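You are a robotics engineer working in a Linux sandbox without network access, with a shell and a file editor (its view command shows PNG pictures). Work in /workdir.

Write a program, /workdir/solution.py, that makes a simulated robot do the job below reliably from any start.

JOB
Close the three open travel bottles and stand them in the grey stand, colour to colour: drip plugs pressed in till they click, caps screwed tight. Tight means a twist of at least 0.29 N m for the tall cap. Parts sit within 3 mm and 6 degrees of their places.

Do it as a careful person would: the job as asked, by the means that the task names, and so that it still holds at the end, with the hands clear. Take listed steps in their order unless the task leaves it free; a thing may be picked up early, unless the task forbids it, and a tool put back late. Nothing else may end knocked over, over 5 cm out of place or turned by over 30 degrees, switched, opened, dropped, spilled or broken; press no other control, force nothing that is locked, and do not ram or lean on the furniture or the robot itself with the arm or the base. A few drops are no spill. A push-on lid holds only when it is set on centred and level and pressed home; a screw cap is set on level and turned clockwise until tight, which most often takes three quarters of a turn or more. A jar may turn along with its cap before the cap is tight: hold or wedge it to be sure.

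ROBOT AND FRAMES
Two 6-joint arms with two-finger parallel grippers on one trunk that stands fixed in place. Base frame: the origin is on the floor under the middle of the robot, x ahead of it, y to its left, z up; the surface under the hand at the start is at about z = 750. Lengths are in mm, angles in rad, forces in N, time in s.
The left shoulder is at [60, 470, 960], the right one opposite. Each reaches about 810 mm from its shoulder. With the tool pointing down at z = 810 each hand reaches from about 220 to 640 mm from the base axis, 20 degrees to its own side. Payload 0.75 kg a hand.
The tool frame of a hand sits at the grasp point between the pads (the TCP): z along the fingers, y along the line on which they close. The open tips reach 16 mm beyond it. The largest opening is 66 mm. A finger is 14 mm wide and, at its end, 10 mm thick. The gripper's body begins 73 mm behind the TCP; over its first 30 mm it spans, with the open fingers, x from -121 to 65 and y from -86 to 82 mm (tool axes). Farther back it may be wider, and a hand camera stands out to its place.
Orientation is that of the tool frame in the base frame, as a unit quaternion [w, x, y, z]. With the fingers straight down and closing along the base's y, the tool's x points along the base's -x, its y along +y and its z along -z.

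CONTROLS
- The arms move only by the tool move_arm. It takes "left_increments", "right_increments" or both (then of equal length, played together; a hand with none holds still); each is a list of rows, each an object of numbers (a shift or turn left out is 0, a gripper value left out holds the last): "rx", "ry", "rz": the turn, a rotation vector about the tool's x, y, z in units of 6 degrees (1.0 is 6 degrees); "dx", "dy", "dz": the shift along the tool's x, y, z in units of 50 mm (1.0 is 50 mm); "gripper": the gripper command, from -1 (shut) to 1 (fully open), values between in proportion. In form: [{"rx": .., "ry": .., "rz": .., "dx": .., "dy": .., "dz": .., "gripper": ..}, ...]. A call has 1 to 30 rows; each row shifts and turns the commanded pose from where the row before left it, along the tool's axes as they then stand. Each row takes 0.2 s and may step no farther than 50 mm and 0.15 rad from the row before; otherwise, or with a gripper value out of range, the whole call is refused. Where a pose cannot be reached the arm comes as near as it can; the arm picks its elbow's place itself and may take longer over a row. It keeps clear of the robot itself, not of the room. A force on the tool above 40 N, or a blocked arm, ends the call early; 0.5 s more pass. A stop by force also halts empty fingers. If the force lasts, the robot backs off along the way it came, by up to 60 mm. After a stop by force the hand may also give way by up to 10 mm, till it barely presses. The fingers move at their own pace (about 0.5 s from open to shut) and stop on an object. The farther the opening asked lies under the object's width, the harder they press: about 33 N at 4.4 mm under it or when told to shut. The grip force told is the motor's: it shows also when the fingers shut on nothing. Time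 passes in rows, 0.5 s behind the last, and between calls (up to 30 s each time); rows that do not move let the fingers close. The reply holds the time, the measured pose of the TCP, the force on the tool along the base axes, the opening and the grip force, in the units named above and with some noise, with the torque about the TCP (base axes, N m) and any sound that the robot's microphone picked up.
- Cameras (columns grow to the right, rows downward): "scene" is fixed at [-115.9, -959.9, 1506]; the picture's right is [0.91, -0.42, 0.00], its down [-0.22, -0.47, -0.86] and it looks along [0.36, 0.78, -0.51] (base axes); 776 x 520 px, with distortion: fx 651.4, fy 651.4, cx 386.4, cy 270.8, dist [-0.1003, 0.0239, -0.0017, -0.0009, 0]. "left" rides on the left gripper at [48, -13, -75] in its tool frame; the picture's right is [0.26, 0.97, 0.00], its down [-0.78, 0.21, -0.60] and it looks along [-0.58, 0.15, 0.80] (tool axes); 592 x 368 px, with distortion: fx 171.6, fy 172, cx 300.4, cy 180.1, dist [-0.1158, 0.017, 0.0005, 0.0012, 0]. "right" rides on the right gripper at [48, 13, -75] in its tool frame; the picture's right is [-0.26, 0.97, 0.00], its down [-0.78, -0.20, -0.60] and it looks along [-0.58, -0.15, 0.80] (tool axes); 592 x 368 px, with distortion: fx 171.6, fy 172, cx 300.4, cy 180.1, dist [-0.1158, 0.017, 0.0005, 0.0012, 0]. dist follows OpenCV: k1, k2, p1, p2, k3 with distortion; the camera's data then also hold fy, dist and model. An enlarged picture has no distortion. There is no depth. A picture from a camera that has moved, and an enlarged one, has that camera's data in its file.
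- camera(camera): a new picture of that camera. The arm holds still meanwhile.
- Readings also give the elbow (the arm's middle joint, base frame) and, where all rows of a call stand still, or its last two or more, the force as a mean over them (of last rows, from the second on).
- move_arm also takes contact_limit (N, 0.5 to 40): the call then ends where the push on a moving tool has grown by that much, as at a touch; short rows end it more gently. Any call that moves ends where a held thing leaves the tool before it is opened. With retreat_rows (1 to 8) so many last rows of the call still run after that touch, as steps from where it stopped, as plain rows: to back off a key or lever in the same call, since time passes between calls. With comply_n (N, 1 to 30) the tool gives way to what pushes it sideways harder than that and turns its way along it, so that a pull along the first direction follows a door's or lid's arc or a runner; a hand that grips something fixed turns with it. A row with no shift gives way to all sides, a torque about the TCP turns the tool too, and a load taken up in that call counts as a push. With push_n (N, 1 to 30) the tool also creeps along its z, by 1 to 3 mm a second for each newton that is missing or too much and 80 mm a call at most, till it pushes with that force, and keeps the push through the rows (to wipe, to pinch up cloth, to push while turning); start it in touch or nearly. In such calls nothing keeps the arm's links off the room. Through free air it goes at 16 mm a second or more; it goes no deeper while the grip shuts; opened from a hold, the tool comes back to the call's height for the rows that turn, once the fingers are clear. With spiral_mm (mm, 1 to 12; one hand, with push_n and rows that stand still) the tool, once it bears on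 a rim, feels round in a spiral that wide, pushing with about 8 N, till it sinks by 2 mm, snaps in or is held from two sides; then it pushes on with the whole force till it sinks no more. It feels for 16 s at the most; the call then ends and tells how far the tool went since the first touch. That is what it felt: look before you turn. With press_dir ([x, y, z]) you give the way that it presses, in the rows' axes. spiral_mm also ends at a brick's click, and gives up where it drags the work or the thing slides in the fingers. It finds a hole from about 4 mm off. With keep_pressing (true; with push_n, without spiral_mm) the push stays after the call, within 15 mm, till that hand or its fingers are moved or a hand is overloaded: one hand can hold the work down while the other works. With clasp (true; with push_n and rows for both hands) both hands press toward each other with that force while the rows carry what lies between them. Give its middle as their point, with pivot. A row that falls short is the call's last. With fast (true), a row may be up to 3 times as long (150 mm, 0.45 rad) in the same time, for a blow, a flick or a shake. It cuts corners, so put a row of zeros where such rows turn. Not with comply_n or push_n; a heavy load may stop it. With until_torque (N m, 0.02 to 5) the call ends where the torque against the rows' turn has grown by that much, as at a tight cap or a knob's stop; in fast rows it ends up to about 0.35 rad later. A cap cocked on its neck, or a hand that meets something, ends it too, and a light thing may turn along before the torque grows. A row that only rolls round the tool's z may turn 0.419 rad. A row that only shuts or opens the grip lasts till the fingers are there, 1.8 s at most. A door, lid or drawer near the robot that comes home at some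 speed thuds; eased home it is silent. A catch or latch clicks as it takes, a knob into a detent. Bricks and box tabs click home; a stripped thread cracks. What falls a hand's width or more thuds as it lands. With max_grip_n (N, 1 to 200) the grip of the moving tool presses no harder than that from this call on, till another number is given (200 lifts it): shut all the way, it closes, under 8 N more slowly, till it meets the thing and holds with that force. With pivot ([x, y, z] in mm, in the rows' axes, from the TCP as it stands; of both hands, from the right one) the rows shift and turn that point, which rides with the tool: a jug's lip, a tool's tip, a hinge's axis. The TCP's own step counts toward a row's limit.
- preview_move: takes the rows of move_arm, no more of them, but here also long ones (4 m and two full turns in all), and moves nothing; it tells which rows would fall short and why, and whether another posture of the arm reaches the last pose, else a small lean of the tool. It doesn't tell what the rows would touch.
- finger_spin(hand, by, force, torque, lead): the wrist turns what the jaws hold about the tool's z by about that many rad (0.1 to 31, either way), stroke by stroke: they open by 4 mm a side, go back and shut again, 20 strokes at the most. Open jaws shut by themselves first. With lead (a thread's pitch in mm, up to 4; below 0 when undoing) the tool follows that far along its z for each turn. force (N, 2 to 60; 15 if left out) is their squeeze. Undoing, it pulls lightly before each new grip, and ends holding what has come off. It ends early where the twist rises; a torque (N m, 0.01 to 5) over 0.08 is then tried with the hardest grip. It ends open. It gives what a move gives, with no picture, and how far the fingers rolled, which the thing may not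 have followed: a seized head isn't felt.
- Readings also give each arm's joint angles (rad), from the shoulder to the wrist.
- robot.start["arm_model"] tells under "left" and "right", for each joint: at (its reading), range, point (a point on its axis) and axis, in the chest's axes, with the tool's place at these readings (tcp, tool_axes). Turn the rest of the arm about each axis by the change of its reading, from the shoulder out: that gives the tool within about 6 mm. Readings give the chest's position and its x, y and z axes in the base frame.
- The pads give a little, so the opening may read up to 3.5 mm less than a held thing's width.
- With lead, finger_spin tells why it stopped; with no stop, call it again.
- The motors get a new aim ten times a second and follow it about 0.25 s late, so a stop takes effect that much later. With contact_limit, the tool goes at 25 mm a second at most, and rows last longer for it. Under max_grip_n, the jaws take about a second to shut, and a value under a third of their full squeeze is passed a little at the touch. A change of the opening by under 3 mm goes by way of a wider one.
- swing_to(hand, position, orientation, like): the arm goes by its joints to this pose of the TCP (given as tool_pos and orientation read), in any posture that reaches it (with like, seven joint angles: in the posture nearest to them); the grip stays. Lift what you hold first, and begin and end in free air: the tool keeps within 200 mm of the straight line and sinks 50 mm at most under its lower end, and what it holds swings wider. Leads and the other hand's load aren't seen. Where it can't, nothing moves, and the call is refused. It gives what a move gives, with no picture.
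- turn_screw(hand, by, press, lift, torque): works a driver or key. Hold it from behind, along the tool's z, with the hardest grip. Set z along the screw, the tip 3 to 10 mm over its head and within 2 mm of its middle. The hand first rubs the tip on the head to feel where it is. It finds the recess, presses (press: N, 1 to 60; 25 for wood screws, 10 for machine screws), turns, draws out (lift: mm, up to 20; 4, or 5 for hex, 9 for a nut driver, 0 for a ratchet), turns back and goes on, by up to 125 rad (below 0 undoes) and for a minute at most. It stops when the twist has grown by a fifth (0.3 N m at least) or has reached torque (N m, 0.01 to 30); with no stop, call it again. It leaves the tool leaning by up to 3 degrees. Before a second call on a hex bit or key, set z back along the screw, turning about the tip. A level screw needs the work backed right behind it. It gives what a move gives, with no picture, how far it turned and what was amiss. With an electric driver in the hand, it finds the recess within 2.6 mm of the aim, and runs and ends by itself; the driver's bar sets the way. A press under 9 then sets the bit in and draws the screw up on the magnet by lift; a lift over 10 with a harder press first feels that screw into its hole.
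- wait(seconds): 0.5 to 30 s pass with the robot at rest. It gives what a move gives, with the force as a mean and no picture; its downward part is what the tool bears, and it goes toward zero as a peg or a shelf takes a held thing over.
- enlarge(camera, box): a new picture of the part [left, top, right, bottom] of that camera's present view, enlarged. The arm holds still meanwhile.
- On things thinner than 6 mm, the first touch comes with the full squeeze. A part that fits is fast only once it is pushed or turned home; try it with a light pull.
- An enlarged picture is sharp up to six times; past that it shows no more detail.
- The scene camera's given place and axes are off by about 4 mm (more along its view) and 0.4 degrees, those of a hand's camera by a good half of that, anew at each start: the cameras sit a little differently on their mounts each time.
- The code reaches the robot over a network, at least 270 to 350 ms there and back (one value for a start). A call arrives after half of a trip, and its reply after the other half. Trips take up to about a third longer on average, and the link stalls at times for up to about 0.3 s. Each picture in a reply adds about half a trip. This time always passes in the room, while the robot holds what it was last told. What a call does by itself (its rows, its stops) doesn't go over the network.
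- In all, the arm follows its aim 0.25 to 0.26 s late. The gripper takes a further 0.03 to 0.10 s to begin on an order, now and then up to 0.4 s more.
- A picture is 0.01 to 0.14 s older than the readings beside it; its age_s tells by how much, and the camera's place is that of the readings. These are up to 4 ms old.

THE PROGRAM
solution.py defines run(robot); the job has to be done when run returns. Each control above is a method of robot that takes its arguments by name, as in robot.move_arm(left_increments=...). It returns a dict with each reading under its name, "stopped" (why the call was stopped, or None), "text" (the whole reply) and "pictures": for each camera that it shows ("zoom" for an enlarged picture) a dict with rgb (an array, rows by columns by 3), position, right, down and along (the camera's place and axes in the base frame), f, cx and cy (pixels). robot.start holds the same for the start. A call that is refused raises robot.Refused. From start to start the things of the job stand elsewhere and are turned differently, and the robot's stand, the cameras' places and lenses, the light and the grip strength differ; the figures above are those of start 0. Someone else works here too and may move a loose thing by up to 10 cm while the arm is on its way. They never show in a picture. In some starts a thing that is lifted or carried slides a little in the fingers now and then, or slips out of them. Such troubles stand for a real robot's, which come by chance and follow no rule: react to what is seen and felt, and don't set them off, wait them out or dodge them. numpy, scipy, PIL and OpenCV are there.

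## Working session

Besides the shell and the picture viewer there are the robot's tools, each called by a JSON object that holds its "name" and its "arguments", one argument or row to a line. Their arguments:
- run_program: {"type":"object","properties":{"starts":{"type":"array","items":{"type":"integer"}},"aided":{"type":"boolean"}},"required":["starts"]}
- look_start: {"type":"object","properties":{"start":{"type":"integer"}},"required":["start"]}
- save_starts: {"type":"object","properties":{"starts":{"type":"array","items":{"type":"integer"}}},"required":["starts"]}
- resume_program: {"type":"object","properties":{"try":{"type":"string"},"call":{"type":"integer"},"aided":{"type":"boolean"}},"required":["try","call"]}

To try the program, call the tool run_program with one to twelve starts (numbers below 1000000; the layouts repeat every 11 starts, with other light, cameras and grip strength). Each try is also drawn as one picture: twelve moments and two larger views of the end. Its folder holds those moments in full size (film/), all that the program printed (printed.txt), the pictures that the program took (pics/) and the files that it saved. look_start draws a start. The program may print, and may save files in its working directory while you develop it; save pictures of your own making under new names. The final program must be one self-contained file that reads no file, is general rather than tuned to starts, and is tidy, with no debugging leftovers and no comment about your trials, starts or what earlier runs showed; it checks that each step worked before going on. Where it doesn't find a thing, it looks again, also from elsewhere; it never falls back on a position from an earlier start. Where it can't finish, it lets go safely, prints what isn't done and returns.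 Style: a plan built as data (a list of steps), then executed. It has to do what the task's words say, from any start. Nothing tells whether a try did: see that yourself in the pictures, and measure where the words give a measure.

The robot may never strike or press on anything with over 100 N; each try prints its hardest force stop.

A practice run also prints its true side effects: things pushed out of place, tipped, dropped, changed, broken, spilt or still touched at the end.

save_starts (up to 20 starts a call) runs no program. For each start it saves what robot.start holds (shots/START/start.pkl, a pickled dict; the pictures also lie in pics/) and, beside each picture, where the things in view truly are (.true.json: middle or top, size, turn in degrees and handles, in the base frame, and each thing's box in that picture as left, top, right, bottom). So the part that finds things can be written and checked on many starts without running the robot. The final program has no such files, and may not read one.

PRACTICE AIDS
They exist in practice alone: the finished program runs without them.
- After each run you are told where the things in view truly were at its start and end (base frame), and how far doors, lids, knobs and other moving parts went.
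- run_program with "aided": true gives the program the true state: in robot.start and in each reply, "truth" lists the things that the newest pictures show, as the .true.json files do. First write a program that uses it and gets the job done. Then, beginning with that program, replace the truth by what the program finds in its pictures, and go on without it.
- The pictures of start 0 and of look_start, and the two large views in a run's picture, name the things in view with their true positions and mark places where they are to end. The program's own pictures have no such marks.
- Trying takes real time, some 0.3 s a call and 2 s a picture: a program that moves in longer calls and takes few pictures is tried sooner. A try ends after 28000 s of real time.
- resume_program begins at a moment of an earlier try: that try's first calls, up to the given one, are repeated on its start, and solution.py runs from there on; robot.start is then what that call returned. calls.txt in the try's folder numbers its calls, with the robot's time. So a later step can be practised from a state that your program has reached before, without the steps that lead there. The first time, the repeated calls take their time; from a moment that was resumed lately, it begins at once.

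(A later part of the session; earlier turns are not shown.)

```bash
cd /workdir/dev && cat p7_handling.py
```

```text
# ---------------------------------------------------------------- handling the parts

SEARCH_OFFSETS = [np.zeros(3)] * 3 + list(circle(6)[[0, 2, 4, 1, 3, 5]] * 1.2)
PRESS_FORCES = (6, 10, 14, 18, 23, 28)
THREAD_PITCH = 3.0
MOST_SLIDE = 9.0
NOZZLE_RISE = (19.0, 32.0)
TIGHT_TWIST, FIRM_TWIST, WRIST_DRAG = 0.40, 0.34, 0.07


class Handler:
    """Picks parts up, puts them in their places, presses and turns them."""

    def __init__(self, eyes):
        self.eyes, self.room, self.mover = eyes, eyes.room, eyes.mover
        self.planner = Planner(self.mover)

    @contextmanager
    def trying(self, *reaches):
        """Count a setback against these grips, so that the next attempt leans toward others."""
        try:
            yield
        except Exception:
            self.planner.failures.update((reach.arm, reach.grip, reach.part.key) for reach in reaches)
            raise

    # taking and letting go

    def close_in(self, reach):
        """Shut the fingers on a part, guided by a look from before it and another from around it."""
        arm, part, tool = reach.arm, reach.part, reach.tool
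        self.mover.travel(arm, arm.solve(backed_off(tool, part)), reach.grip.opening)
        seen = self.eyes.confirm(arm, part)
        if norm(seen.middle - part.middle) > 8 or angle_between(seen.axis, part.axis) > 20 * DEG:
            raise Setback(f"{part} has been moved")
        part, tool = seen, aligned(tool, part, seen)
        arm.retreat = backed_off(tool, part)
        if norm(gap(arm.pose, arm.retreat)[:3]) > 4:
            arm.go(arm.retreat, 60)
        arm.go(blend(tool, arm.retreat, 0.2), 60)
        seen = self.eyes.confirm(arm, part, 3, 0.02)
        if norm(seen.middle - part.middle) > 5:
            raise Setback(f"{part} has been moved")
        part, tool = seen, aligned(tool, part, seen)
        arm.inch(blend(tool, backed_off(tool, part), 0.09), PADS)
        arm.inch(tool, PADS, 0)
        if norm(carry(arm.pose, PADS) - carry(tool, PADS)) > 6:
            raise Setback(f"the fingers do not get to {part}")
        self.grasp(arm, reach.grip, part)
        return part

    def grasp(self, arm, grip, part):
        arm.shut()
        if abs(arm.width - grip.width) > 2.5:
            raise Setback(f"the fingers did not close on {part}")

    def pick(self, reach):
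        arm = reach.arm
        self.mover.rest(self.mover.other(arm))
        part = self.close_in(reach)
        held = part.moved(inverse(arm.pose))
        square = frame(turn_onto(held.axis, held.axis * [1, 0, 1]) @ held.pose[:3, :3], held.foot * [1, 0, 1])
        arm.load, arm.origin = replace(held, pose=square), replace(reach, part=part, tool=arm.pose)
        self.room.forget(part)

    def lift(self, arm):
        """Raise the load; one that sinks in the fingers on the way is stood down again for a fresh grip."""
        start = arm.pose
        arm.go(shifted(start, UP * LIFT[arm.load.kind]), 70)
        self.check_hold(arm)
        if arm.width < arm.origin.grip.width - 4:
            self.set_back(arm, start, LIFT[arm.load.kind] - 4)
        if arm.load.kind == "bottle":
            slide = self.measure_slide(arm)
            if slide > MOST_SLIDE and self.room.is_loose(arm.origin.part):
                self.set_back(arm, start, slide + 5)
            self.make_up_for(arm, slide)
        arm.retreat = None

    def set_back(self, arm, start, first_height):
        """Lower a load that has slid, straight down till it stands where it was taken from."""
        arm.go(shifted(start, UP * first_height), 60)
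        for height in np.arange(first_height - 4, -6, -4):
            arm.inch(shifted(start, UP * height), PADS, 0)
            if arm.is_borne(shifted(start, UP * height)):
                break
        arm.load = arm.origin.part.moved(inverse(arm.pose))
        raise Setback(f"{arm.load} has slid in the fingers")

    def check_hold(self, arm):
        if not arm.holds_load():
            raise Setback(f"{arm.load} has slipped out of the fingers")

    def measure_slide(self, arm):
        """Look at the load and tell how far it has sunk in the fingers since the last look."""
        self.check_hold(arm)
        height = arm.carried.middle[2]
        self.eyes.check_load(arm)
        return height - arm.carried.middle[2]

    def make_up_for(self, arm, slide):
        if slide > 5:
            arm.go(shifted(arm.pose, UP * slide), 60)

    def let_go(self, arm):
        """Open the fingers, draw them back, and tell where their load was left."""
        left = arm.load and arm.carried
        arm.relax()
        arm.open(arm.opening)
        if left:
            arm.load, arm.retreat = None, backed_off(arm.pose, left)
            self.room.note(left)
        if arm.retreat is not None:
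            back, arm.retreat = arm.retreat, None
            arm.go(back, 60)
        return left

    def bring_to(self, arm, pose):
        self.mover.travel(arm, arm.solve(shifted(pose, UP * arm.slide_at(pose))))
        self.make_up_for(arm, self.measure_slide(arm))

    def put_down(self, reach):
        """Set the load on the table; it is straightened only if that leaves the hand room."""
        arm = reach.arm
        self.bring_to(arm, reach.above)
        held, skin = arm.load.moved(reach.tool), Hand(arm.side, reach.grip.opening).skin
        tool = aligned(reach.tool, held, reach.part)
        before, after = (self.room.fixed_clearance(carry(pose, skin)) for pose in (reach.tool, tool))
        if after < min(before, LEAST_GAP) - 1:
            sunk = reach.part.points()[:, 2].min() - held.points()[:, 2].min()
            tool = shifted(reach.tool, UP * max(0, sunk))
        arm.go(shifted(tool, UP * 14), 60)
        arm.retreat = shifted(tool, UP * LIFT[held.kind])
        arm.go(shifted(tool, UP * 5), 30)
        arm.go(shifted(tool, -UP * 1.5), 20, 0)
        return self.eyes.confirm(arm, self.room.at_rest(self.let_go(arm).righted()), 6, 0.1)

    def make_room(self, plan, depth=0):
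        """Plan a move, setting aside the loose parts that are in its way."""
        for _ in range(4):
            move = plan()
            if not move.blockers:
                return move
            if depth > 1:
                break
            key, keep_clear = move.blockers[0].key, np.r_[move.first.points, move.second.points]
            self.carry_out(self.make_room(lambda: self.planner.aside(self.room.parts[key], keep_clear), depth + 1))
        raise Setback("other parts stay in the way")

    def carry_out(self, move):
        """Take a part along a move; on the table it is let go, in its seat it stays held."""
        with self.trying(move.first):
            self.pick(move.first)
            self.lift(move.first.arm)
            self.deliver(move.second)

    def deliver(self, reach):
        (self.put_down if self.room.is_loose(reach.part) else self.insert)(reach)

    def bring(self, kind, colour):
        """Take a part to its seat, with stops on the table if need be; gives the arm, still holding it."""
        for _ in range(6):
            move = self.make_room(lambda: self.planner.toward_seat(self.room.parts[kind, colour]))
            self.carry_out(move)
            if move.first.arm.load:
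                return move.first.arm
        raise Setback(f"the {colour} {kind} does not get to its place")

    # fitting

    def lookout(self, reach):
        """A pose above a seat from which the camera sees the neck past the fingers and the load."""
        arm, seat = reach.arm, reach.part
        if seat.kind == "bottle":
            return reach.above
        mouth = seat.foot + UP * SEAT_DEPTH[seat.kind]

        def merit(pose):
            sightline = unit(carry(pose, arm.mount[:3, 3]) - mouth)
            return (self.eyes.plain_share(arm, pose, mouth + circle(24) * 14) + 0.5 * sightline[2]
                    - norm(gap(pose, reach.above)[:3]) / 150)

        above = arm.solve(reach.above)
        poses = [shifted(reach.above, way * far) for far in (0, 18, 30, 42) for way in circle(12 if far else 1)]
        for pose in sorted(poses, key=merit, reverse=True):
            joints = arm.true.solve(pose, 0.2)
            if steady([above, joints], 0.5) and self.mover.clearance(arm, joints, arm.width, arm.load) > 8:
                return pose
        return reach.above

    def line_up(self, arm, tool):
        """Come down to just above a seat's rim in small steps, till the load's foot is over its middle.

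        Tells whether the load got there without meeting anything.
        """
        rim, foot = shifted(tool, UP * SEAT_DEPTH[arm.load.kind]), arm.load.foot
        for _ in range(3):
            for height, speed in ((25, 80), (14, 40), (10, None), (6.5, None), (3, None)):
                pose = shifted(rim, UP * height)
                arm.go(pose, speed) if speed else arm.inch(pose, foot)
                if arm.is_borne(pose):
                    return False
            if norm((arm.carried.foot - carry(tool, foot))[:2]) < 0.6:
                break
        return True

    def sink(self, arm, tool):
        """Lower the load step by step till something bears it."""
        arm.heard = ""
        for height in np.arange(SEAT_DEPTH[arm.load.kind] - 1.5, -9, -4.5):
            arm.inch(shifted(tool, UP * height), arm.load.foot, 0)
            if arm.carried.rise > height + 4 or arm.carried.rise < -4.5:
                break

    def insert(self, reach):
        """Fit the load into its seat, looking again and aiming a little aside each time it catches."""
        arm, kind = reach.arm, reach.part.kind
        for offset in SEARCH_OFFSETS:
            self.bring_to(arm, self.lookout(reach))
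            seat = self.eyes.find_seat(arm, *reach.part.key)
            tool = aligned(reach.tool, arm.load.moved(reach.tool), seat.shifted(offset))
            lined_up = self.line_up(arm, tool)
            self.check_hold(arm)
            if lined_up:
                arm.retreat = backed_off(tool, seat)
                self.sink(arm, tool)
                if kind == "plug" and arm.carried.rise > -4.5:
                    self.press(arm)
                if arm.heard_click() or abs(arm.carried.rise) < 4.5:
                    return
            rise = arm.carried.rise
            arm.go(shifted(tool, UP * (max(rise, SEAT_DEPTH[kind]) + 9)), 40)
            if kind == "plug" and lined_up and self.eyes.is_lifted(arm, self.room.seat("bottle", seat.colour)):
                return self.sink(arm, tool)
            arm.go(shifted(tool, UP * max(LIFT[kind], rise + 20)), 60)
            arm.retreat = None
            if kind == "cap" and NOZZLE_RISE[0] < rise < NOZZLE_RISE[1]:
                self.room.note(self.put_down(arm.origin).turned_over())
                raise Setback(f"{seat} has its opening at the other end")
        raise Setback(f"{arm.load} keeps catching on the rim")

    def press(self, arm):
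        """Push the held plug down harder and harder till it clicks, but only lightly on the rim."""
        joints = arm.solve(shifted(arm.pose, -UP * 1.5))
        for force in PRESS_FORCES:
            on_rim = arm.carried.rise > SEAT_DEPTH["plug"] - 1.5
            if arm.heard_click() or arm.carried.rise < -4.5 or (on_rim and force > 10):
                break
            arm.follow([joints] * 2, 0, force)

    def press_again(self, plug):
        """Take hold of a plug that is already in the neck and press it; gives the arm, still holding it."""
        reach = self.planner.regrip(plug)
        with self.trying(reach):
            self.pick(reach)
        arm = reach.arm
        arm.heard = ""
        if arm.carried.tilt > 3 * DEG:
            arm.go(aligned(arm.pose, arm.carried, self.room.seat(*plug.key).shifted(UP * arm.carried.rise)), 20, 0)
        self.press(arm)
        return arm

    # screwing

    def screw(self, move):
        """Turn the cap stroke by stroke till both hands feel it tight."""
        holder, worker = move.first.arm, move.second.arm
        self.mover.rest(worker)
        self.close_in(move.first)
        cap = self.close_in(move.second)
        start = aligned(move.second.tool, move.second.part, cap.stood_up())
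        holder.read(worker.reply)
        slack, turned, firm = holder.moment[2], 0.0, 0.0

        def joints(angle, total):
            drop = np.clip(cap.rise + THREAD_DEPTH, 0, THREAD_PITCH * total / (2 * np.pi))
            spin = frame(rot_z(-angle), cap.middle - UP * drop) @ frame(np.eye(3), -cap.middle)
            return worker.solve(spin @ start)

        twist = 0.0
        while turned < 5 * np.pi:
            angle = 0.0
            while angle < move.sweep - 0.01:
                step = min(move.sweep - angle, (7.5 if twist > 0.1 else 15) * DEG)
                worker.follow([joints(angle + share, turned + share) for share in (step / 2, step)], 0, 3)
                holder.read(worker.reply)
                angle, turned = angle + step, turned + step
                twist = min(worker.moment[2] - WRIST_DRAG, slack - holder.moment[2] + WRIST_DRAG * 2)
                firm += step * (twist > FIRM_TWIST)
                if twist > TIGHT_TWIST or firm > 45 * DEG:
                    return turned
            worker.relax()
            worker.open(worker.opening)
            backs = np.linspace(angle, 0, round(angle / (7.5 * DEG)) + 1)[1:]
            worker.follow([joints(back, turned) for back in backs])
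            regrip = worker.true.pose(joints(0, turned))
            if norm(gap(worker.pose, regrip)[:3]) > 1.2:
                worker.inch(regrip, PADS)
            self.grasp(worker, move.second.grip, cap)
        raise Setback(f"{cap} does not get tight")
```

View /workdir/start0/pics/000_scene.png

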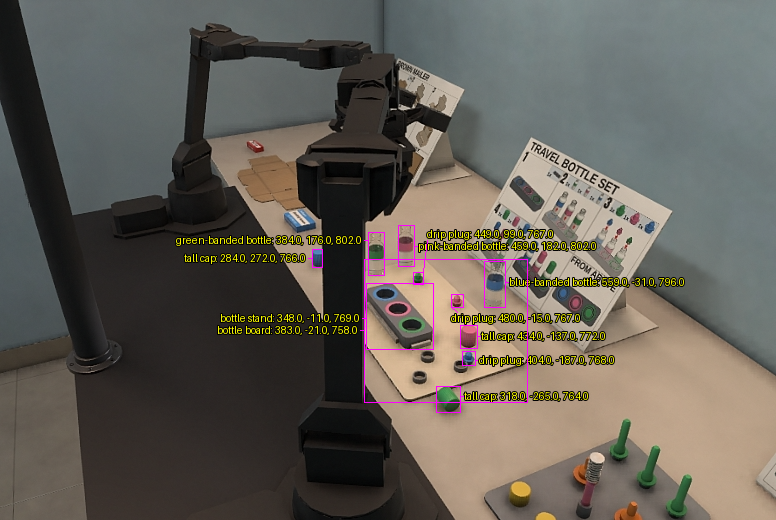

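{"name": "run_program", "arguments": {
  "starts": [130,131,132,133,134,135,136,137,138,139,140,141],
  "aided": false
}}

```text
start 130: the program ran to its end; ended at 1314 s after 818 calls; force stops 0; side effects: none; picture: runs/027_start130/film.png
truly, at the start (base frame, mm): blue-banded bottle middle [577.0, 123.0, 796.0], turned -132.0 degrees; pink-banded bottle middle [362.0, 310.0, 796.0], turned -84.0 degrees; green-banded bottle middle [544.0, 270.0, 796.0], turned 147.0 degrees; drip plug middle [518.0, 66.0, 767.0], turned -14.0 degrees; tall cap middle [468.0, 82.0, 772.0], turned 12.0 degrees; drip plug middle [344.0, -207.0, 759.0], turned 9.0 degrees; tall cap middle [618.0, -183.0, 766.0], turned 50.0 degrees; drip plug middle [604.0, -2.0, 761.0], turned -81.0 degrees; tall cap middle [479.0, -269.0, 766.0], turned 164.0 degrees; bottle stand middle [398.0, 39.0, 769.0], turned -90.0 degrees; bottle board middle [433.0, 29.0, 758.0], turned -90.0 degrees; washed cap middle [361.0, -435.0, 767.0], turned -90.0 degrees; bottle brush middle [428.0, -495.0, 812.0], turned -90.0 degrees; short peg middle [468.0, -450.0, 780.0], turned -90.0 degrees; long peg middle [543.0, -435.0, 795.0], turned -90.0 degrees; washed cap middle [361.0, -495.0, 767.0], turned -90.0 degrees
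truly, at the end (base frame, mm): blue-banded bottle middle [402.0, 103.0, 808.0], turned -164.0 degrees; pink-banded bottle middle [402.0, 43.0, 808.0], turned 17.0 degrees; green-banded bottle middle [402.0, -17.0, 808.0], turned 92.0 degrees; tall cap middle [402.0, 103.0, 856.0], turned -140.0 degrees; tall cap middle [402.0, 43.0, 856.0], turned -27.0 degrees; tall cap middle [402.0, -17.0, 856.0], turned 124.0 degrees; bottle brush middle [428.0, -495.0, 812.0], turned -90.0 degrees; washed cap middle [361.0, -435.0, 767.0], turned -90.0 degrees; washed cap middle [361.0, -495.0, 767.0], turned -90.0 degrees; washed cap middle [361.0, -555.0, 767.0], turned -90.0 degrees; lens box middle [358.0, 535.0, 759.0], turned -86.0 degrees; short peg middle [468.0, -450.0, 780.0], turned -90.0 degrees; short peg middle [468.0, -540.0, 780.0], turned -90.0 degrees; peg board middle [453.0, -495.0, 764.0], turned -90.0 degrees; wipes box middle [463.0, 530.0, 758.0], turned -95.0 degrees; long peg middle [543.0, -435.0, 795.0], turned -90.0 degrees
Setback while trying to stand the pink bottle in its hole: the pink bottle has slid in the fingers
All three bottles are closed and stand in their holes.

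start 131: the program ran to its end; ended at 1402 s after 869 calls; force stops 0; side effects: none; picture: runs/027_start131/film.png
truly, at the start (base frame, mm): blue-banded bottle middle [593.0, -108.0, 796.0], turned -132.0 degrees; pink-banded bottle middle [535.0, 229.0, 802.0], turned 144.0 degrees; green-banded bottle middle [540.0, 77.0, 802.0], turned 129.0 degrees; drip plug middle [414.0, -110.0, 759.0], turned -34.0 degrees; tall cap middle [463.0, 21.0, 772.0], turned 98.0 degrees; drip plug middle [518.0, 175.0, 767.0], turned 97.0 degrees; tall cap middle [465.0, 94.0, 772.0], turned 67.0 degrees; drip plug middle [498.0, -103.0, 759.0], turned -17.0 degrees; tall cap middle [316.0, 29.0, 772.0], turned -57.0 degrees; bottle stand middle [398.0, 139.0, 769.0], turned -90.0 degrees; bottle board middle [433.0, 129.0, 758.0], turned -90.0 degrees; washed cap middle [361.0, -335.0, 767.0], turned -90.0 degrees; bottle brush middle [428.0, -395.0, 812.0], turned -90.0 degrees; short peg middle [468.0, -350.0, 780.0], turned -90.0 degrees; washed cap middle [361.0, -395.0, 767.0], turned -90.0 degrees; long peg middle [543.0, -335.0, 795.0], turned -90.0 degrees
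truly, at the end (base frame, mm): blue-banded bottle middle [401.0, 199.0, 808.0], turned -119.0 degrees; pink-banded bottle middle [401.0, 140.0, 808.0], turned 90.0 degrees; green-banded bottle middle [401.0, 80.0, 808.0], turned -147.0 degrees; tall cap middle [401.0, 199.0, 856.0], turned -9.0 degrees; tall cap middle [401.0, 140.0, 856.0], turned -43.0 degrees; tall cap middle [401.0, 80.0, 856.0], turned -177.0 degrees; bottle brush middle [428.0, -395.0, 812.0], turned -90.0 degrees; washed cap middle [361.0, -455.0, 767.0], turned -90.0 degrees; washed cap middle [361.0, -395.0, 767.0], turned -90.0 degrees; short peg middle [468.0, -440.0, 780.0], turned -90.0 degrees; washed cap middle [361.0, -335.0, 767.0], turned -90.0 degrees; short peg middle [468.0, -350.0, 780.0], turned -90.0 degrees; peg board middle [453.0, -395.0, 764.0], turned -90.0 degrees; long peg middle [543.0, -455.0, 795.0], turned -90.0 degrees; long peg middle [543.0, -395.0, 795.0], turned -90.0 degrees; lens box middle [358.0, 635.0, 759.0], turned -86.0 degrees
All three bottles are closed and stand in their holes.

start 132: the program ran to its end; ended at 1408 s after 823 calls; force stops 0; side effects: none; picture: runs/027_start132/film.png
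truly, at the start (base frame, mm): blue-banded bottle middle [559.0, -31.0, 796.0], turned 63.0 degrees; pink-banded bottle middle [459.0, 182.0, 802.0], turned 126.0 degrees; green-banded bottle middle [384.0, 176.0, 802.0], turned 137.0 degrees; drip plug middle [404.0, -187.0, 768.0], turned 160.0 degrees; tall cap middle [284.0, 272.0, 766.0], turned -178.0 degrees; drip plug middle [480.0, -15.0, 767.0], turned 162.0 degrees; tall cap middle [434.0, -137.0, 772.0], turned 139.0 degrees; drip plug middle [449.0, 99.0, 767.0], turned -168.0 degrees; tall cap middle [318.0, -265.0, 764.0], turned -2.0 degrees; bottle stand middle [348.0, -11.0, 769.0], turned -90.0 degrees; bottle board middle [383.0, -21.0, 758.0], turned -90.0 degrees; lens box middle [308.0, 485.0, 759.0], turned -86.0 degrees; wipes box middle [413.0, 480.0, 758.0], turned -95.0 degrees
truly, at the end (base frame, mm): blue-banded bottle middle [349.0, 45.0, 808.0], turned -58.0 degrees; pink-banded bottle middle [350.0, -15.0, 808.0], turned 100.0 degrees; green-banded bottle middle [350.0, -75.0, 808.0], turned 124.0 degrees; tall cap middle [349.0, 45.0, 856.0], turned 76.0 degrees; tall cap middle [350.0, -15.0, 856.0], turned 157.0 degrees; tall cap middle [350.0, -75.0, 856.0], turned -54.0 degrees; bottle brush middle [378.0, -545.0, 812.0], turned -90.0 degrees; washed cap middle [311.0, -485.0, 767.0], turned -90.0 degrees; short peg middle [418.0, -500.0, 780.0], turned -90.0 degrees; lens box middle [308.0, 485.0, 759.0], turned -86.0 degrees; washed cap middle [311.0, -545.0, 767.0], turned -90.0 degrees; long peg middle [493.0, -485.0, 795.0], turned -90.0 degrees; wipes box middle [413.0, 480.0, 758.0], turned -95.0 degrees; long peg middle [493.0, -545.0, 795.0], turned -90.0 degrees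; short peg middle [418.0, -590.0, 780.0], turned -90.0 degrees; peg board middle [403.0, -545.0, 764.0], turned -90.0 degrees
Setback while trying to press the pink drip plug in till it clicks: the fingers did not close on the pink plug
All three bottles are closed and stand in their holes.

start 133: the program ran to its end; ended at 1364 s after 842 calls; force stops 0; side effects: none; picture: runs/027_start133/film.png
truly, at the start (base frame, mm): blue-banded bottle middle [399.0, 142.0, 796.0], turned 174.0 degrees; pink-banded bottle middle [437.0, -260.0, 802.0], turned -65.0 degrees; green-banded bottle middle [546.0, -169.0, 802.0], turned -29.0 degrees; drip plug middle [447.0, -361.0, 759.0], turned -141.0 degrees; tall cap middle [589.0, -53.0, 766.0], turned -98.0 degrees; drip plug middle [458.0, -42.0, 767.0], turned 66.0 degrees; tall cap middle [313.0, -300.0, 772.0], turned 130.0 degrees; drip plug middle [330.0, -152.0, 767.0], turned -41.0 degrees; tall cap middle [455.0, 64.0, 772.0], turned -22.0 degrees; bottle stand middle [398.0, -111.0, 769.0], turned -90.0 degrees; bottle board middle [433.0, -121.0, 758.0], turned -90.0 degrees; washed cap middle [361.0, -585.0, 767.0], turned -90.0 degrees; short peg middle [468.0, -600.0, 780.0], turned -90.0 degrees; long peg middle [543.0, -585.0, 795.0], turned -90.0 degrees; bottle brush middle [428.0, -645.0, 812.0], turned -90.0 degrees; washed cap middle [361.0, -645.0, 767.0], turned -90.0 degrees
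truly, at the end (base frame, mm): blue-banded bottle middle [398.0, -54.0, 808.0], turned 152.0 degrees; pink-banded bottle middle [398.0, -113.0, 808.0], turned 17.0 degrees; green-banded bottle middle [398.0, -173.0, 808.0], turned -12.0 degrees; tall cap middle [398.0, -54.0, 856.0], turned -178.0 degrees; tall cap middle [398.0, -113.0, 856.0], turned 46.0 degrees; tall cap middle [398.0, -173.0, 856.0], turned -107.0 degrees; bottle brush middle [428.0, -645.0, 812.0], turned -90.0 degrees; lens box middle [358.0, 385.0, 759.0], turned -86.0 degrees; washed cap middle [361.0, -585.0, 767.0], turned -90.0 degrees; wipes box middle [463.0, 380.0, 758.0], turned -95.0 degrees; short peg middle [468.0, -600.0, 780.0], turned -90.0 degrees; washed cap middle [361.0, -645.0, 767.0], turned -90.0 degrees; long peg middle [543.0, -585.0, 795.0], turned -90.0 degrees; peg board middle [453.0, -645.0, 764.0], turned -90.0 degrees; washed cap middle [361.0, -705.0, 767.0], turned -90.0 degrees; long peg middle [543.0, -645.0, 795.0], turned -90.0 degrees
All three bottles are closed and stand in their holes.

start 134: the program ran to its end; ended at 1406 s after 855 calls; force stops 0; side effects: none; picture: runs/027_start134/film.png
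truly, at the start (base frame, mm): blue-banded bottle middle [423.0, 88.0, 802.0], turned 103.0 degrees; pink-banded bottle middle [513.0, 137.0, 802.0], turned -147.0 degrees; green-banded bottle middle [585.0, -69.0, 796.0], turned 155.0 degrees; drip plug middle [638.0, -265.0, 761.0], turned -88.0 degrees; tall cap middle [459.0, -116.0, 772.0], turned -99.0 degrees; drip plug middle [498.0, -182.0, 767.0], turned 104.0 degrees; tall cap middle [586.0, 31.0, 766.0], turned 61.0 degrees; drip plug middle [411.0, -359.0, 761.0], turned -115.0 degrees; tall cap middle [295.0, -86.0, 770.0], turned -10.0 degrees; bottle stand middle [398.0, -61.0, 769.0], turned -90.0 degrees; bottle board middle [433.0, -71.0, 758.0], turned -90.0 degrees; lens box middle [358.0, 435.0, 759.0], turned -86.0 degrees; washed cap middle [361.0, -535.0, 767.0], turned -90.0 degrees; wipes box middle [463.0, 430.0, 758.0], turned -95.0 degrees; short peg middle [468.0, -550.0, 780.0], turned -90.0 degrees; long peg middle [543.0, -535.0, 795.0], turned -90.0 degrees
truly, at the end (base frame, mm): blue-banded bottle middle [400.0, -5.0, 808.0], turned 78.0 degrees; pink-banded bottle middle [400.0, -65.0, 808.0], turned -148.0 degrees; green-banded bottle middle [399.0, -124.0, 808.0], turned 136.0 degrees; tall cap middle [400.0, -5.0, 856.0], turned 70.0 degrees; tall cap middle [400.0, -65.0, 856.0], turned -45.0 degrees; tall cap middle [399.0, -124.0, 856.0], turned -36.0 degrees; bottle brush middle [428.0, -595.0, 812.0], turned -90.0 degrees; washed cap middle [361.0, -535.0, 767.0], turned -90.0 degrees; lens box middle [358.0, 435.0, 759.0], turned -86.0 degrees; washed cap middle [361.0, -595.0, 767.0], turned -90.0 degrees; short peg middle [468.0, -550.0, 780.0], turned -90.0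 degrees; wipes box middle [463.0, 430.0, 758.0], turned -95.0 degrees; long peg middle [543.0, -535.0, 795.0], turned -90.0 degrees; washed cap middle [361.0, -655.0, 767.0], turned -90.0 degrees; peg board middle [453.0, -595.0, 764.0], turned -90.0 degrees; short peg middle [468.0, -640.0, 780.0], turned -90.0 degrees
All three bottles are closed and stand in their holes.

start 135: the program ran to its end; ended at 1431 s after 843 calls; force stops 0; side effects: none; picture: runs/027_start135/film.png
truly, at the start (base frame, mm): blue-banded bottle middle [598.0, 108.0, 796.0], turned 38.0 degrees; pink-banded bottle middle [451.0, 97.0, 802.0], turned -117.0 degrees; green-banded bottle middle [520.0, 33.0, 802.0], turned 36.0 degrees; drip plug middle [467.0, -188.0, 767.0], turned -25.0 degrees; tall cap middle [297.0, -17.0, 770.0], turned -76.0 degrees; drip plug middle [278.0, -130.0, 759.0], turned -119.0 degrees; tall cap middle [583.0, -206.0, 766.0], turned 97.0 degrees; drip plug middle [332.0, -307.0, 759.0], turned -172.0 degrees; tall cap middle [513.0, -30.0, 772.0], turned -148.0 degrees; bottle stand middle [398.0, -61.0, 769.0], turned -90.0 degrees; bottle board middle [433.0, -71.0, 758.0], turned -90.0 degrees; lens box middle [358.0, 435.0, 759.0], turned -86.0 degrees; wipes box middle [463.0, 430.0, 758.0], turned -95.0 degrees
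truly, at the end (base frame, mm): blue-banded bottle middle [401.0, -5.0, 808.0], turned 11.0 degrees; pink-banded bottle middle [401.0, -65.0, 808.0], turned -164.0 degrees; green-banded bottle middle [402.0, -125.0, 808.0], turned -10.0 degrees; tall cap middle [401.0, -5.0, 856.0], turned 166.0 degrees; tall cap middle [401.0, -65.0, 856.0], turned 35.0 degrees; tall cap middle [402.0, -125.0, 856.0], turned 131.0 degrees; bottle brush middle [428.0, -595.0, 812.0], turned -90.0 degrees; washed cap middle [361.0, -535.0, 767.0], turned -90.0 degrees; lens box middle [358.0, 435.0, 759.0], turned -86.0 degrees; washed cap middle [361.0, -595.0, 767.0], turned -90.0 degrees; short peg middle [468.0, -550.0, 780.0], turned -90.0 degrees; wipes box middle [463.0, 430.0, 758.0], turned -95.0 degrees; long peg middle [543.0, -535.0, 795.0], turned -90.0 degrees; washed cap middle [361.0, -655.0, 767.0], turned -90.0 degrees; peg board middle [453.0, -595.0, 764.0], turned -90.0 degrees; short peg middle [468.0, -640.0, 780.0], turned -90.0 degrees
All three bottles are closed and stand in their holes.

start 136: the program ran to its end; ended at 1328 s after 774 calls; force stops 0; side effects: none; picture: runs/027_start136/film.png
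truly, at the start (base frame, mm): blue-banded bottle middle [439.0, 163.0, 796.0], turned -116.0 degrees; pink-banded bottle middle [644.0, -90.0, 796.0], turned 123.0 degrees; green-banded bottle middle [596.0, 128.0, 796.0], turned -35.0 degrees; drip plug middle [526.0, -396.0, 761.0], turned -110.0 degrees; tall cap middle [362.0, 115.0, 766.0], turned -76.0 degrees; drip plug middle [625.0, 8.0, 761.0], turned 39.0 degrees; tall cap middle [325.0, -109.0, 764.0], turned -80.0 degrees; drip plug middle [559.0, -194.0, 767.0], turned 75.0 degrees; tall cap middle [326.0, 14.0, 764.0], turned 82.0 degrees; bottle stand middle [448.0, -111.0, 769.0], turned -90.0 degrees; bottle board middle [483.0, -121.0, 758.0], turned -90.0 degrees; lens box middle [408.0, 385.0, 759.0], turned -86.0 degrees; wipes box middle [513.0, 380.0, 758.0], turned -95.0 degrees
truly, at the end (base frame, mm): blue-banded bottle middle [449.0, -53.0, 808.0], turned -164.0 degrees; pink-banded bottle middle [449.0, -113.0, 808.0], turned 62.0 degrees; green-banded bottle middle [449.0, -172.0, 808.0], turned -115.0 degrees; tall cap middle [449.0, -53.0, 856.0], turned -168.0 degrees; tall cap middle [449.0, -113.0, 856.0], turned -34.0 degrees; tall cap middle [449.0, -172.0, 856.0], turned 55.0 degrees; lens box middle [408.0, 385.0, 759.0], turned -86.0 degrees; washed cap middle [411.0, -585.0, 767.0], turned -90.0 degrees; washed cap middle [411.0, -645.0, 767.0], turned -90.0 degrees; wipes box middle [513.0, 380.0, 758.0], turned -95.0 degrees; short peg middle [518.0, -600.0, 780.0], turned -90.0 degrees; washed cap middle [411.0, -705.0, 767.0], turned -90.0 degrees; long peg middle [593.0, -585.0, 795.0], turned -90.0 degrees; peg board middle [503.0, -645.0, 764.0], turned -90.0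 degrees; long peg middle [593.0, -645.0, 795.0], turned -90.0 degrees
Setback while trying to set the green cap on its bottle: the right arm has no clear way
All three bottles are closed and stand in their holes.

start 137: the program ran to its end; ended at 2649 s after 2386 calls; force stops 0; side effects: none; picture: runs/027_start137/film.png
truly, at the start (base frame, mm): blue-banded bottle middle [327.0, 251.0, 802.0], turned -156.0 degrees; pink-banded bottle middle [615.0, 145.0, 796.0], turned 13.0 degrees; green-banded bottle middle [339.0, 349.0, 796.0], turned -149.0 degrees; drip plug middle [330.0, 129.0, 767.0], turned -94.0 degrees; tall cap middle [594.0, 40.0, 764.0], turned 88.0 degrees; drip plug middle [328.0, -25.0, 767.0], turned 60.0 degrees; tall cap middle [501.0, 97.0, 772.0], turned 65.0 degrees; drip plug middle [458.0, 4.0, 767.0], turned -23.0 degrees; tall cap middle [495.0, -72.0, 772.0], turned 55.0 degrees; bottle stand middle [398.0, 89.0, 769.0], turned -90.0 degrees; bottle board middle [433.0, 79.0, 758.0], turned -90.0 degrees; wipes box middle [463.0, 580.0, 758.0], turned -95.0 degrees; lens box middle [358.0, 585.0, 759.0], turned -86.0 degrees; washed cap middle [361.0, -385.0, 767.0], turned -90.0 degrees; bottle leaflet middle [775.0, 190.0, 883.0], turned -94.0 degrees
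truly, at the end (base frame, mm): blue-banded bottle middle [327.0, 251.0, 802.0], turned -156.0 degrees; pink-banded bottle middle [400.0, 90.0, 808.0], turned 16.0 degrees; green-banded bottle middle [339.0, 349.0, 796.0], turned -149.0 degrees; drip plug middle [330.0, 129.0, 767.0], turned -94.0 degrees; tall cap middle [594.0, 40.0, 764.0], turned 88.0 degrees; tall cap middle [400.0, 90.0, 856.0], turned -52.0 degrees; drip plug middle [458.0, 4.0, 767.0], turned -23.0 degrees; tall cap middle [495.0, -72.0, 772.0], turned 55.0 degrees; bottle brush middle [428.0, -445.0, 812.0], turned -90.0 degrees; washed cap middle [361.0, -445.0, 767.0], turned -90.0 degrees; washed cap middle [361.0, -505.0, 767.0], turned -90.0 degrees; washed cap middle [361.0, -385.0, 767.0], turned -90.0 degrees; short peg middle [468.0, -490.0, 780.0], turned -90.0 degrees; short peg middle [468.0, -400.0, 780.0], turned -90.0 degrees; lens box middle [358.0, 585.0, 759.0], turned -86.0 degrees; peg board middle [453.0, -445.0, 764.0], turned -90.0 degrees
Setback while trying to stand the blue bottle in its hole: the blue bottle is not in sight
Setback while trying to stand the blue bottle in its hole: the blue bottle is not in sight
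Setback while trying to stand the blue bottle in its hole: the blue bottle is not in sight
Setback while trying to stand the blue bottle in its hole: the blue bottle is not in sight
Setback while trying to stand the blue bottle in its hole: the blue bottle is not in sight
Setback while trying to stand the blue bottle in its hole: the blue bottle is not in sight
Setback while trying to stand the blue bottle in its hole: the blue bottle is not in sight
Setback while trying to stand the blue bottle in its hole: the blue bottle is not in sight
Setback while trying to stand the blue bottle in its hole: the blue bottle is not in sight
Setback while trying to stand the blue bottle in its hole: the blue bottle is not in sight
Setback while trying to stand the green bottle in its hole: the green bottle is not in sight
Setback while trying to stand the green bottle in its hole: the green bottle is not in sight
Setback while trying to stand the green bottle in its hole: the green bottle is not in sight
Setback while trying to stand the green bottle in its hole: the green bottle is not in sight
Setback while trying to stand the green bottle in its hole: the green bottle is not in sight
Setback while trying to stand the green bottle in its hole: the green bottle is not in sight
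Setback while trying to stand the green bottle in its hole: the green bottle is not in sight
Setback while trying to stand the green bottle in its hole: the green bottle is not in sight
Setback while trying to stand the green bottle in its hole: the green bottle is not in sight
Setback while trying to stand the green bottle in its hole: the green bottle is not in sight
Not done: stand the blue bottle in its hole
Not done: press the blue drip plug in till it clicks
Not done: set the blue cap on its bottle
Not done: screw the blue cap tight
Not done: stand the green bottle in its hole
Not done: press the green drip plug in till it clicks
Not done: set the green cap on its bottle
Not done: screw the green cap tight

start 138: the program ran to its end; ended at 1299 s after 787 calls; force stops 0; side effects: none; picture: runs/027_start138/film.png
truly, at the start (base frame, mm): blue-banded bottle middle [626.0, 81.0, 796.0], turned 8.0 degrees; pink-banded bottle middle [524.0, 276.0, 802.0], turned -111.0 degrees; green-banded bottle middle [460.0, 298.0, 802.0], turned 115.0 degrees; drip plug middle [284.0, 259.0, 761.0], turned 180.0 degrees; tall cap middle [486.0, -132.0, 766.0], turned 108.0 degrees; drip plug middle [568.0, -9.0, 764.0], turned -61.0 degrees; tall cap middle [290.0, 81.0, 766.0], turned -6.0 degrees; drip plug middle [550.0, 123.0, 767.0], turned 137.0 degrees; tall cap middle [539.0, -149.0, 766.0], turned -18.0 degrees; bottle stand middle [398.0, 139.0, 769.0], turned -90.0 degrees; bottle board middle [433.0, 129.0, 758.0], turned -90.0 degrees; washed cap middle [361.0, -335.0, 767.0], turned -90.0 degrees; bottle brush middle [428.0, -395.0, 812.0], turned -90.0 degrees; short peg middle [468.0, -350.0, 780.0], turned -90.0 degrees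; washed cap middle [361.0, -395.0, 767.0], turned -90.0 degrees
truly, at the end (base frame, mm): blue-banded bottle middle [402.0, 203.0, 808.0], turned 16.0 degrees; pink-banded bottle middle [401.0, 143.0, 808.0], turned -170.0 degrees; green-banded bottle middle [401.0, 83.0, 808.0], turned 73.0 degrees; tall cap middle [402.0, 203.0, 856.0], turned 114.0 degrees; tall cap middle [401.0, 143.0, 856.0], turned -80.0 degrees; tall cap middle [401.0, 83.0, 856.0], turned -50.0 degrees; bottle brush middle [428.0, -395.0, 812.0], turned -90.0 degrees; washed cap middle [361.0, -455.0, 767.0], turned -90.0 degrees; washed cap middle [361.0, -395.0, 767.0], turned -90.0 degrees; short peg middle [468.0, -440.0, 780.0], turned -90.0 degrees; washed cap middle [361.0, -335.0, 767.0], turned -90.0 degrees; short peg middle [468.0, -350.0, 780.0], turned -90.0 degrees; peg board middle [453.0, -395.0, 764.0], turned -90.0 degrees; long peg middle [543.0, -455.0, 795.0], turned -90.0 degrees; lens box middle [358.0, 635.0, 759.0], turned -86.0 degrees; long peg middle [543.0, -395.0, 795.0], turned -90.0 degrees
All three bottles are closed and stand in their holes.

start 139: the program ran to its end; ended at 1384 s after 849 calls; force stops 0; side effects: none; picture: runs/027_start139/film.png
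truly, at the start (base frame, mm): blue-banded bottle middle [463.0, -363.0, 796.0], turned 142.0 degrees; pink-banded bottle middle [646.0, 8.0, 796.0], turned -3.0 degrees; green-banded bottle middle [365.0, 83.0, 802.0], turned 87.0 degrees; drip plug middle [332.0, 14.0, 759.0], turned -156.0 degrees; tall cap middle [589.0, -220.0, 772.0], turned 177.0 degrees; drip plug middle [619.0, 93.0, 764.0], turned 50.0 degrees; tall cap middle [425.0, -302.0, 766.0], turned 98.0 degrees; drip plug middle [507.0, -18.0, 767.0], turned -176.0 degrees; tall cap middle [633.0, -85.0, 766.0], turned 8.0 degrees; bottle brush middle [478.0, -595.0, 812.0], turned -90.0 degrees; washed cap middle [411.0, -535.0, 767.0], turned -90.0 degrees; lens box middle [408.0, 435.0, 759.0], turned -86.0 degrees; short peg middle [518.0, -550.0, 780.0], turned -90.0 degrees; long peg middle [593.0, -535.0, 795.0], turned -90.0 degrees; wipes box middle [513.0, 430.0, 758.0], turned -95.0 degrees; washed cap middle [411.0, -595.0, 767.0], turned -90.0 degrees
truly, at the end (base frame, mm): blue-banded bottle middle [449.0, -5.0, 808.0], turned -164.0 degrees; pink-banded bottle middle [450.0, -65.0, 808.0], turned -77.0 degrees; green-banded bottle middle [450.0, -125.0, 808.0], turned 42.0 degrees; tall cap middle [449.0, -5.0, 856.0], turned 96.0 degrees; tall cap middle [450.0, -65.0, 856.0], turned 54.0 degrees; tall cap middle [450.0, -125.0, 856.0], turned -61.0 degrees; bottle brush middle [478.0, -595.0, 812.0], turned -90.0 degrees; washed cap middle [411.0, -535.0, 767.0], turned -90.0 degrees; lens box middle [408.0, 435.0, 759.0], turned -86.0 degrees; washed cap middle [411.0, -595.0, 767.0], turned -90.0 degrees; short peg middle [518.0, -550.0, 780.0], turned -90.0 degrees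; wipes box middle [513.0, 430.0, 758.0], turned -95.0 degrees; washed cap middle [411.0, -655.0, 767.0], turned -90.0 degrees; peg board middle [503.0, -595.0, 764.0], turned -90.0 degrees; long peg middle [593.0, -535.0, 795.0], turned -90.0 degrees; short peg middle [518.0, -640.0, 780.0], turned -90.0 degrees
All three bottles are closed and stand in their holes.

start 140: the program ran to its end; ended at 1538 s after 940 calls; force stops 0; side effects: none; picture: runs/027_start140/film.png
truly, at the start (base frame, mm): blue-banded bottle middle [496.0, 173.0, 802.0], turned -158.0 degrees; pink-banded bottle middle [587.0, -118.0, 796.0], turned 1.0 degrees; green-banded bottle middle [331.0, 264.0, 796.0], turned 8.0 degrees; drip plug middle [312.0, -137.0, 767.0], turned 0.0 degrees; tall cap middle [324.0, -4.0, 772.0], turned -61.0 degrees; drip plug middle [517.0, -296.0, 761.0], turned 75.0 degrees; tall cap middle [536.0, 61.0, 772.0], turned 56.0 degrees; drip plug middle [519.0, -75.0, 767.0], turned 125.0 degrees; tall cap middle [314.0, -184.0, 772.0], turned -105.0 degrees; bottle stand middle [398.0, -11.0, 769.0], turned -90.0 degrees; bottle board middle [433.0, -21.0, 758.0], turned -90.0 degrees; bottle leaflet middle [754.0, -125.0, 883.0], turned -81.0 degrees
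truly, at the end (base frame, mm): blue-banded bottle middle [398.0, 48.0, 808.0], turned 167.0 degrees; pink-banded bottle middle [397.0, -12.0, 808.0], turned -61.0 degrees; green-banded bottle middle [398.0, -71.0, 808.0], turned -104.0 degrees; tall cap middle [398.0, 48.0, 856.0], turned 158.0 degrees; tall cap middle [397.0, -12.0, 856.0], turned -38.0 degrees; tall cap middle [398.0, -71.0, 856.0], turned 171.0 degrees; bottle brush middle [428.0, -545.0, 812.0], turned -90.0 degrees; washed cap middle [361.0, -485.0, 767.0], turned -90.0 degrees; washed cap middle [361.0, -545.0, 767.0], turned -90.0 degrees; lens box middle [358.0, 485.0, 759.0], turned -86.0 degrees; short peg middle [468.0, -500.0, 780.0], turned -90.0 degrees; washed cap middle [361.0, -605.0, 767.0], turned -90.0 degrees; wipes box middle [463.0, 480.0, 758.0], turned -95.0 degrees; short peg middle [468.0, -590.0, 780.0], turned -90.0 degrees; peg board middle [453.0, -545.0, 764.0], turned -90.0 degrees; long peg middle [543.0, -485.0, 795.0], turned -90.0 degrees
Setback while trying to press the pink drip plug in till it clicks: the pink plug is not where it was
Setback while trying to press the pink drip plug in till it clicks: the pink plug did not click
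All three bottles are closed and stand in their holes.

start 141: the program ran to its end; ended at 1322 s after 774 calls; force stops 0; side effects: none; picture: runs/027_start141/film.png
truly, at the start (base frame, mm): blue-banded bottle middle [577.0, 123.0, 796.0], turned -132.0 degrees; pink-banded bottle middle [362.0, 310.0, 796.0], turned -84.0 degrees; green-banded bottle middle [544.0, 270.0, 796.0], turned 147.0 degrees; drip plug middle [518.0, 66.0, 767.0], turned -14.0 degrees; tall cap middle [468.0, 82.0, 772.0], turned 12.0 degrees; drip plug middle [344.0, -207.0, 759.0], turned 9.0 degrees; tall cap middle [618.0, -183.0, 766.0], turned 50.0 degrees; drip plug middle [604.0, -2.0, 761.0], turned -81.0 degrees; tall cap middle [479.0, -269.0, 766.0], turned 164.0 degrees; bottle stand middle [398.0, 39.0, 769.0], turned -90.0 degrees; bottle board middle [433.0, 29.0, 758.0], turned -90.0 degrees; washed cap middle [361.0, -435.0, 767.0], turned -90.0 degrees; bottle brush middle [428.0, -495.0, 812.0], turned -90.0 degrees; short peg middle [468.0, -450.0, 780.0], turned -90.0 degrees; washed cap middle [361.0, -495.0, 767.0], turned -90.0 degrees; long peg middle [543.0, -435.0, 795.0], turned -90.0 degrees
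truly, at the end (base frame, mm): blue-banded bottle middle [401.0, 103.0, 808.0], turned -153.0 degrees; pink-banded bottle middle [401.0, 43.0, 808.0], turned -114.0 degrees; green-banded bottle middle [401.0, -17.0, 808.0], turned 103.0 degrees; tall cap middle [401.0, 103.0, 856.0], turned -128.0 degrees; tall cap middle [401.0, 43.0, 856.0], turned -25.0 degrees; tall cap middle [401.0, -17.0, 856.0], turned 111.0 degrees; bottle brush middle [428.0, -495.0, 812.0], turned -90.0 degrees; washed cap middle [361.0, -435.0, 767.0], turned -90.0 degrees; washed cap middle [361.0, -495.0, 767.0], turned -90.0 degrees; washed cap middle [361.0, -555.0, 767.0], turned -90.0 degrees; short peg middle [468.0, -450.0, 780.0], turned -90.0 degrees; lens box middle [358.0, 535.0, 759.0], turned -86.0 degrees; short peg middle [468.0, -540.0, 780.0], turned -90.0 degrees; peg board middle [453.0, -495.0, 764.0], turned -90.0 degrees; wipes box middle [463.0, 530.0, 758.0], turned -95.0 degrees; long peg middle [543.0, -435.0, 795.0], turned -90.0 degrees
All three bottles are closed and stand in their holes.
```

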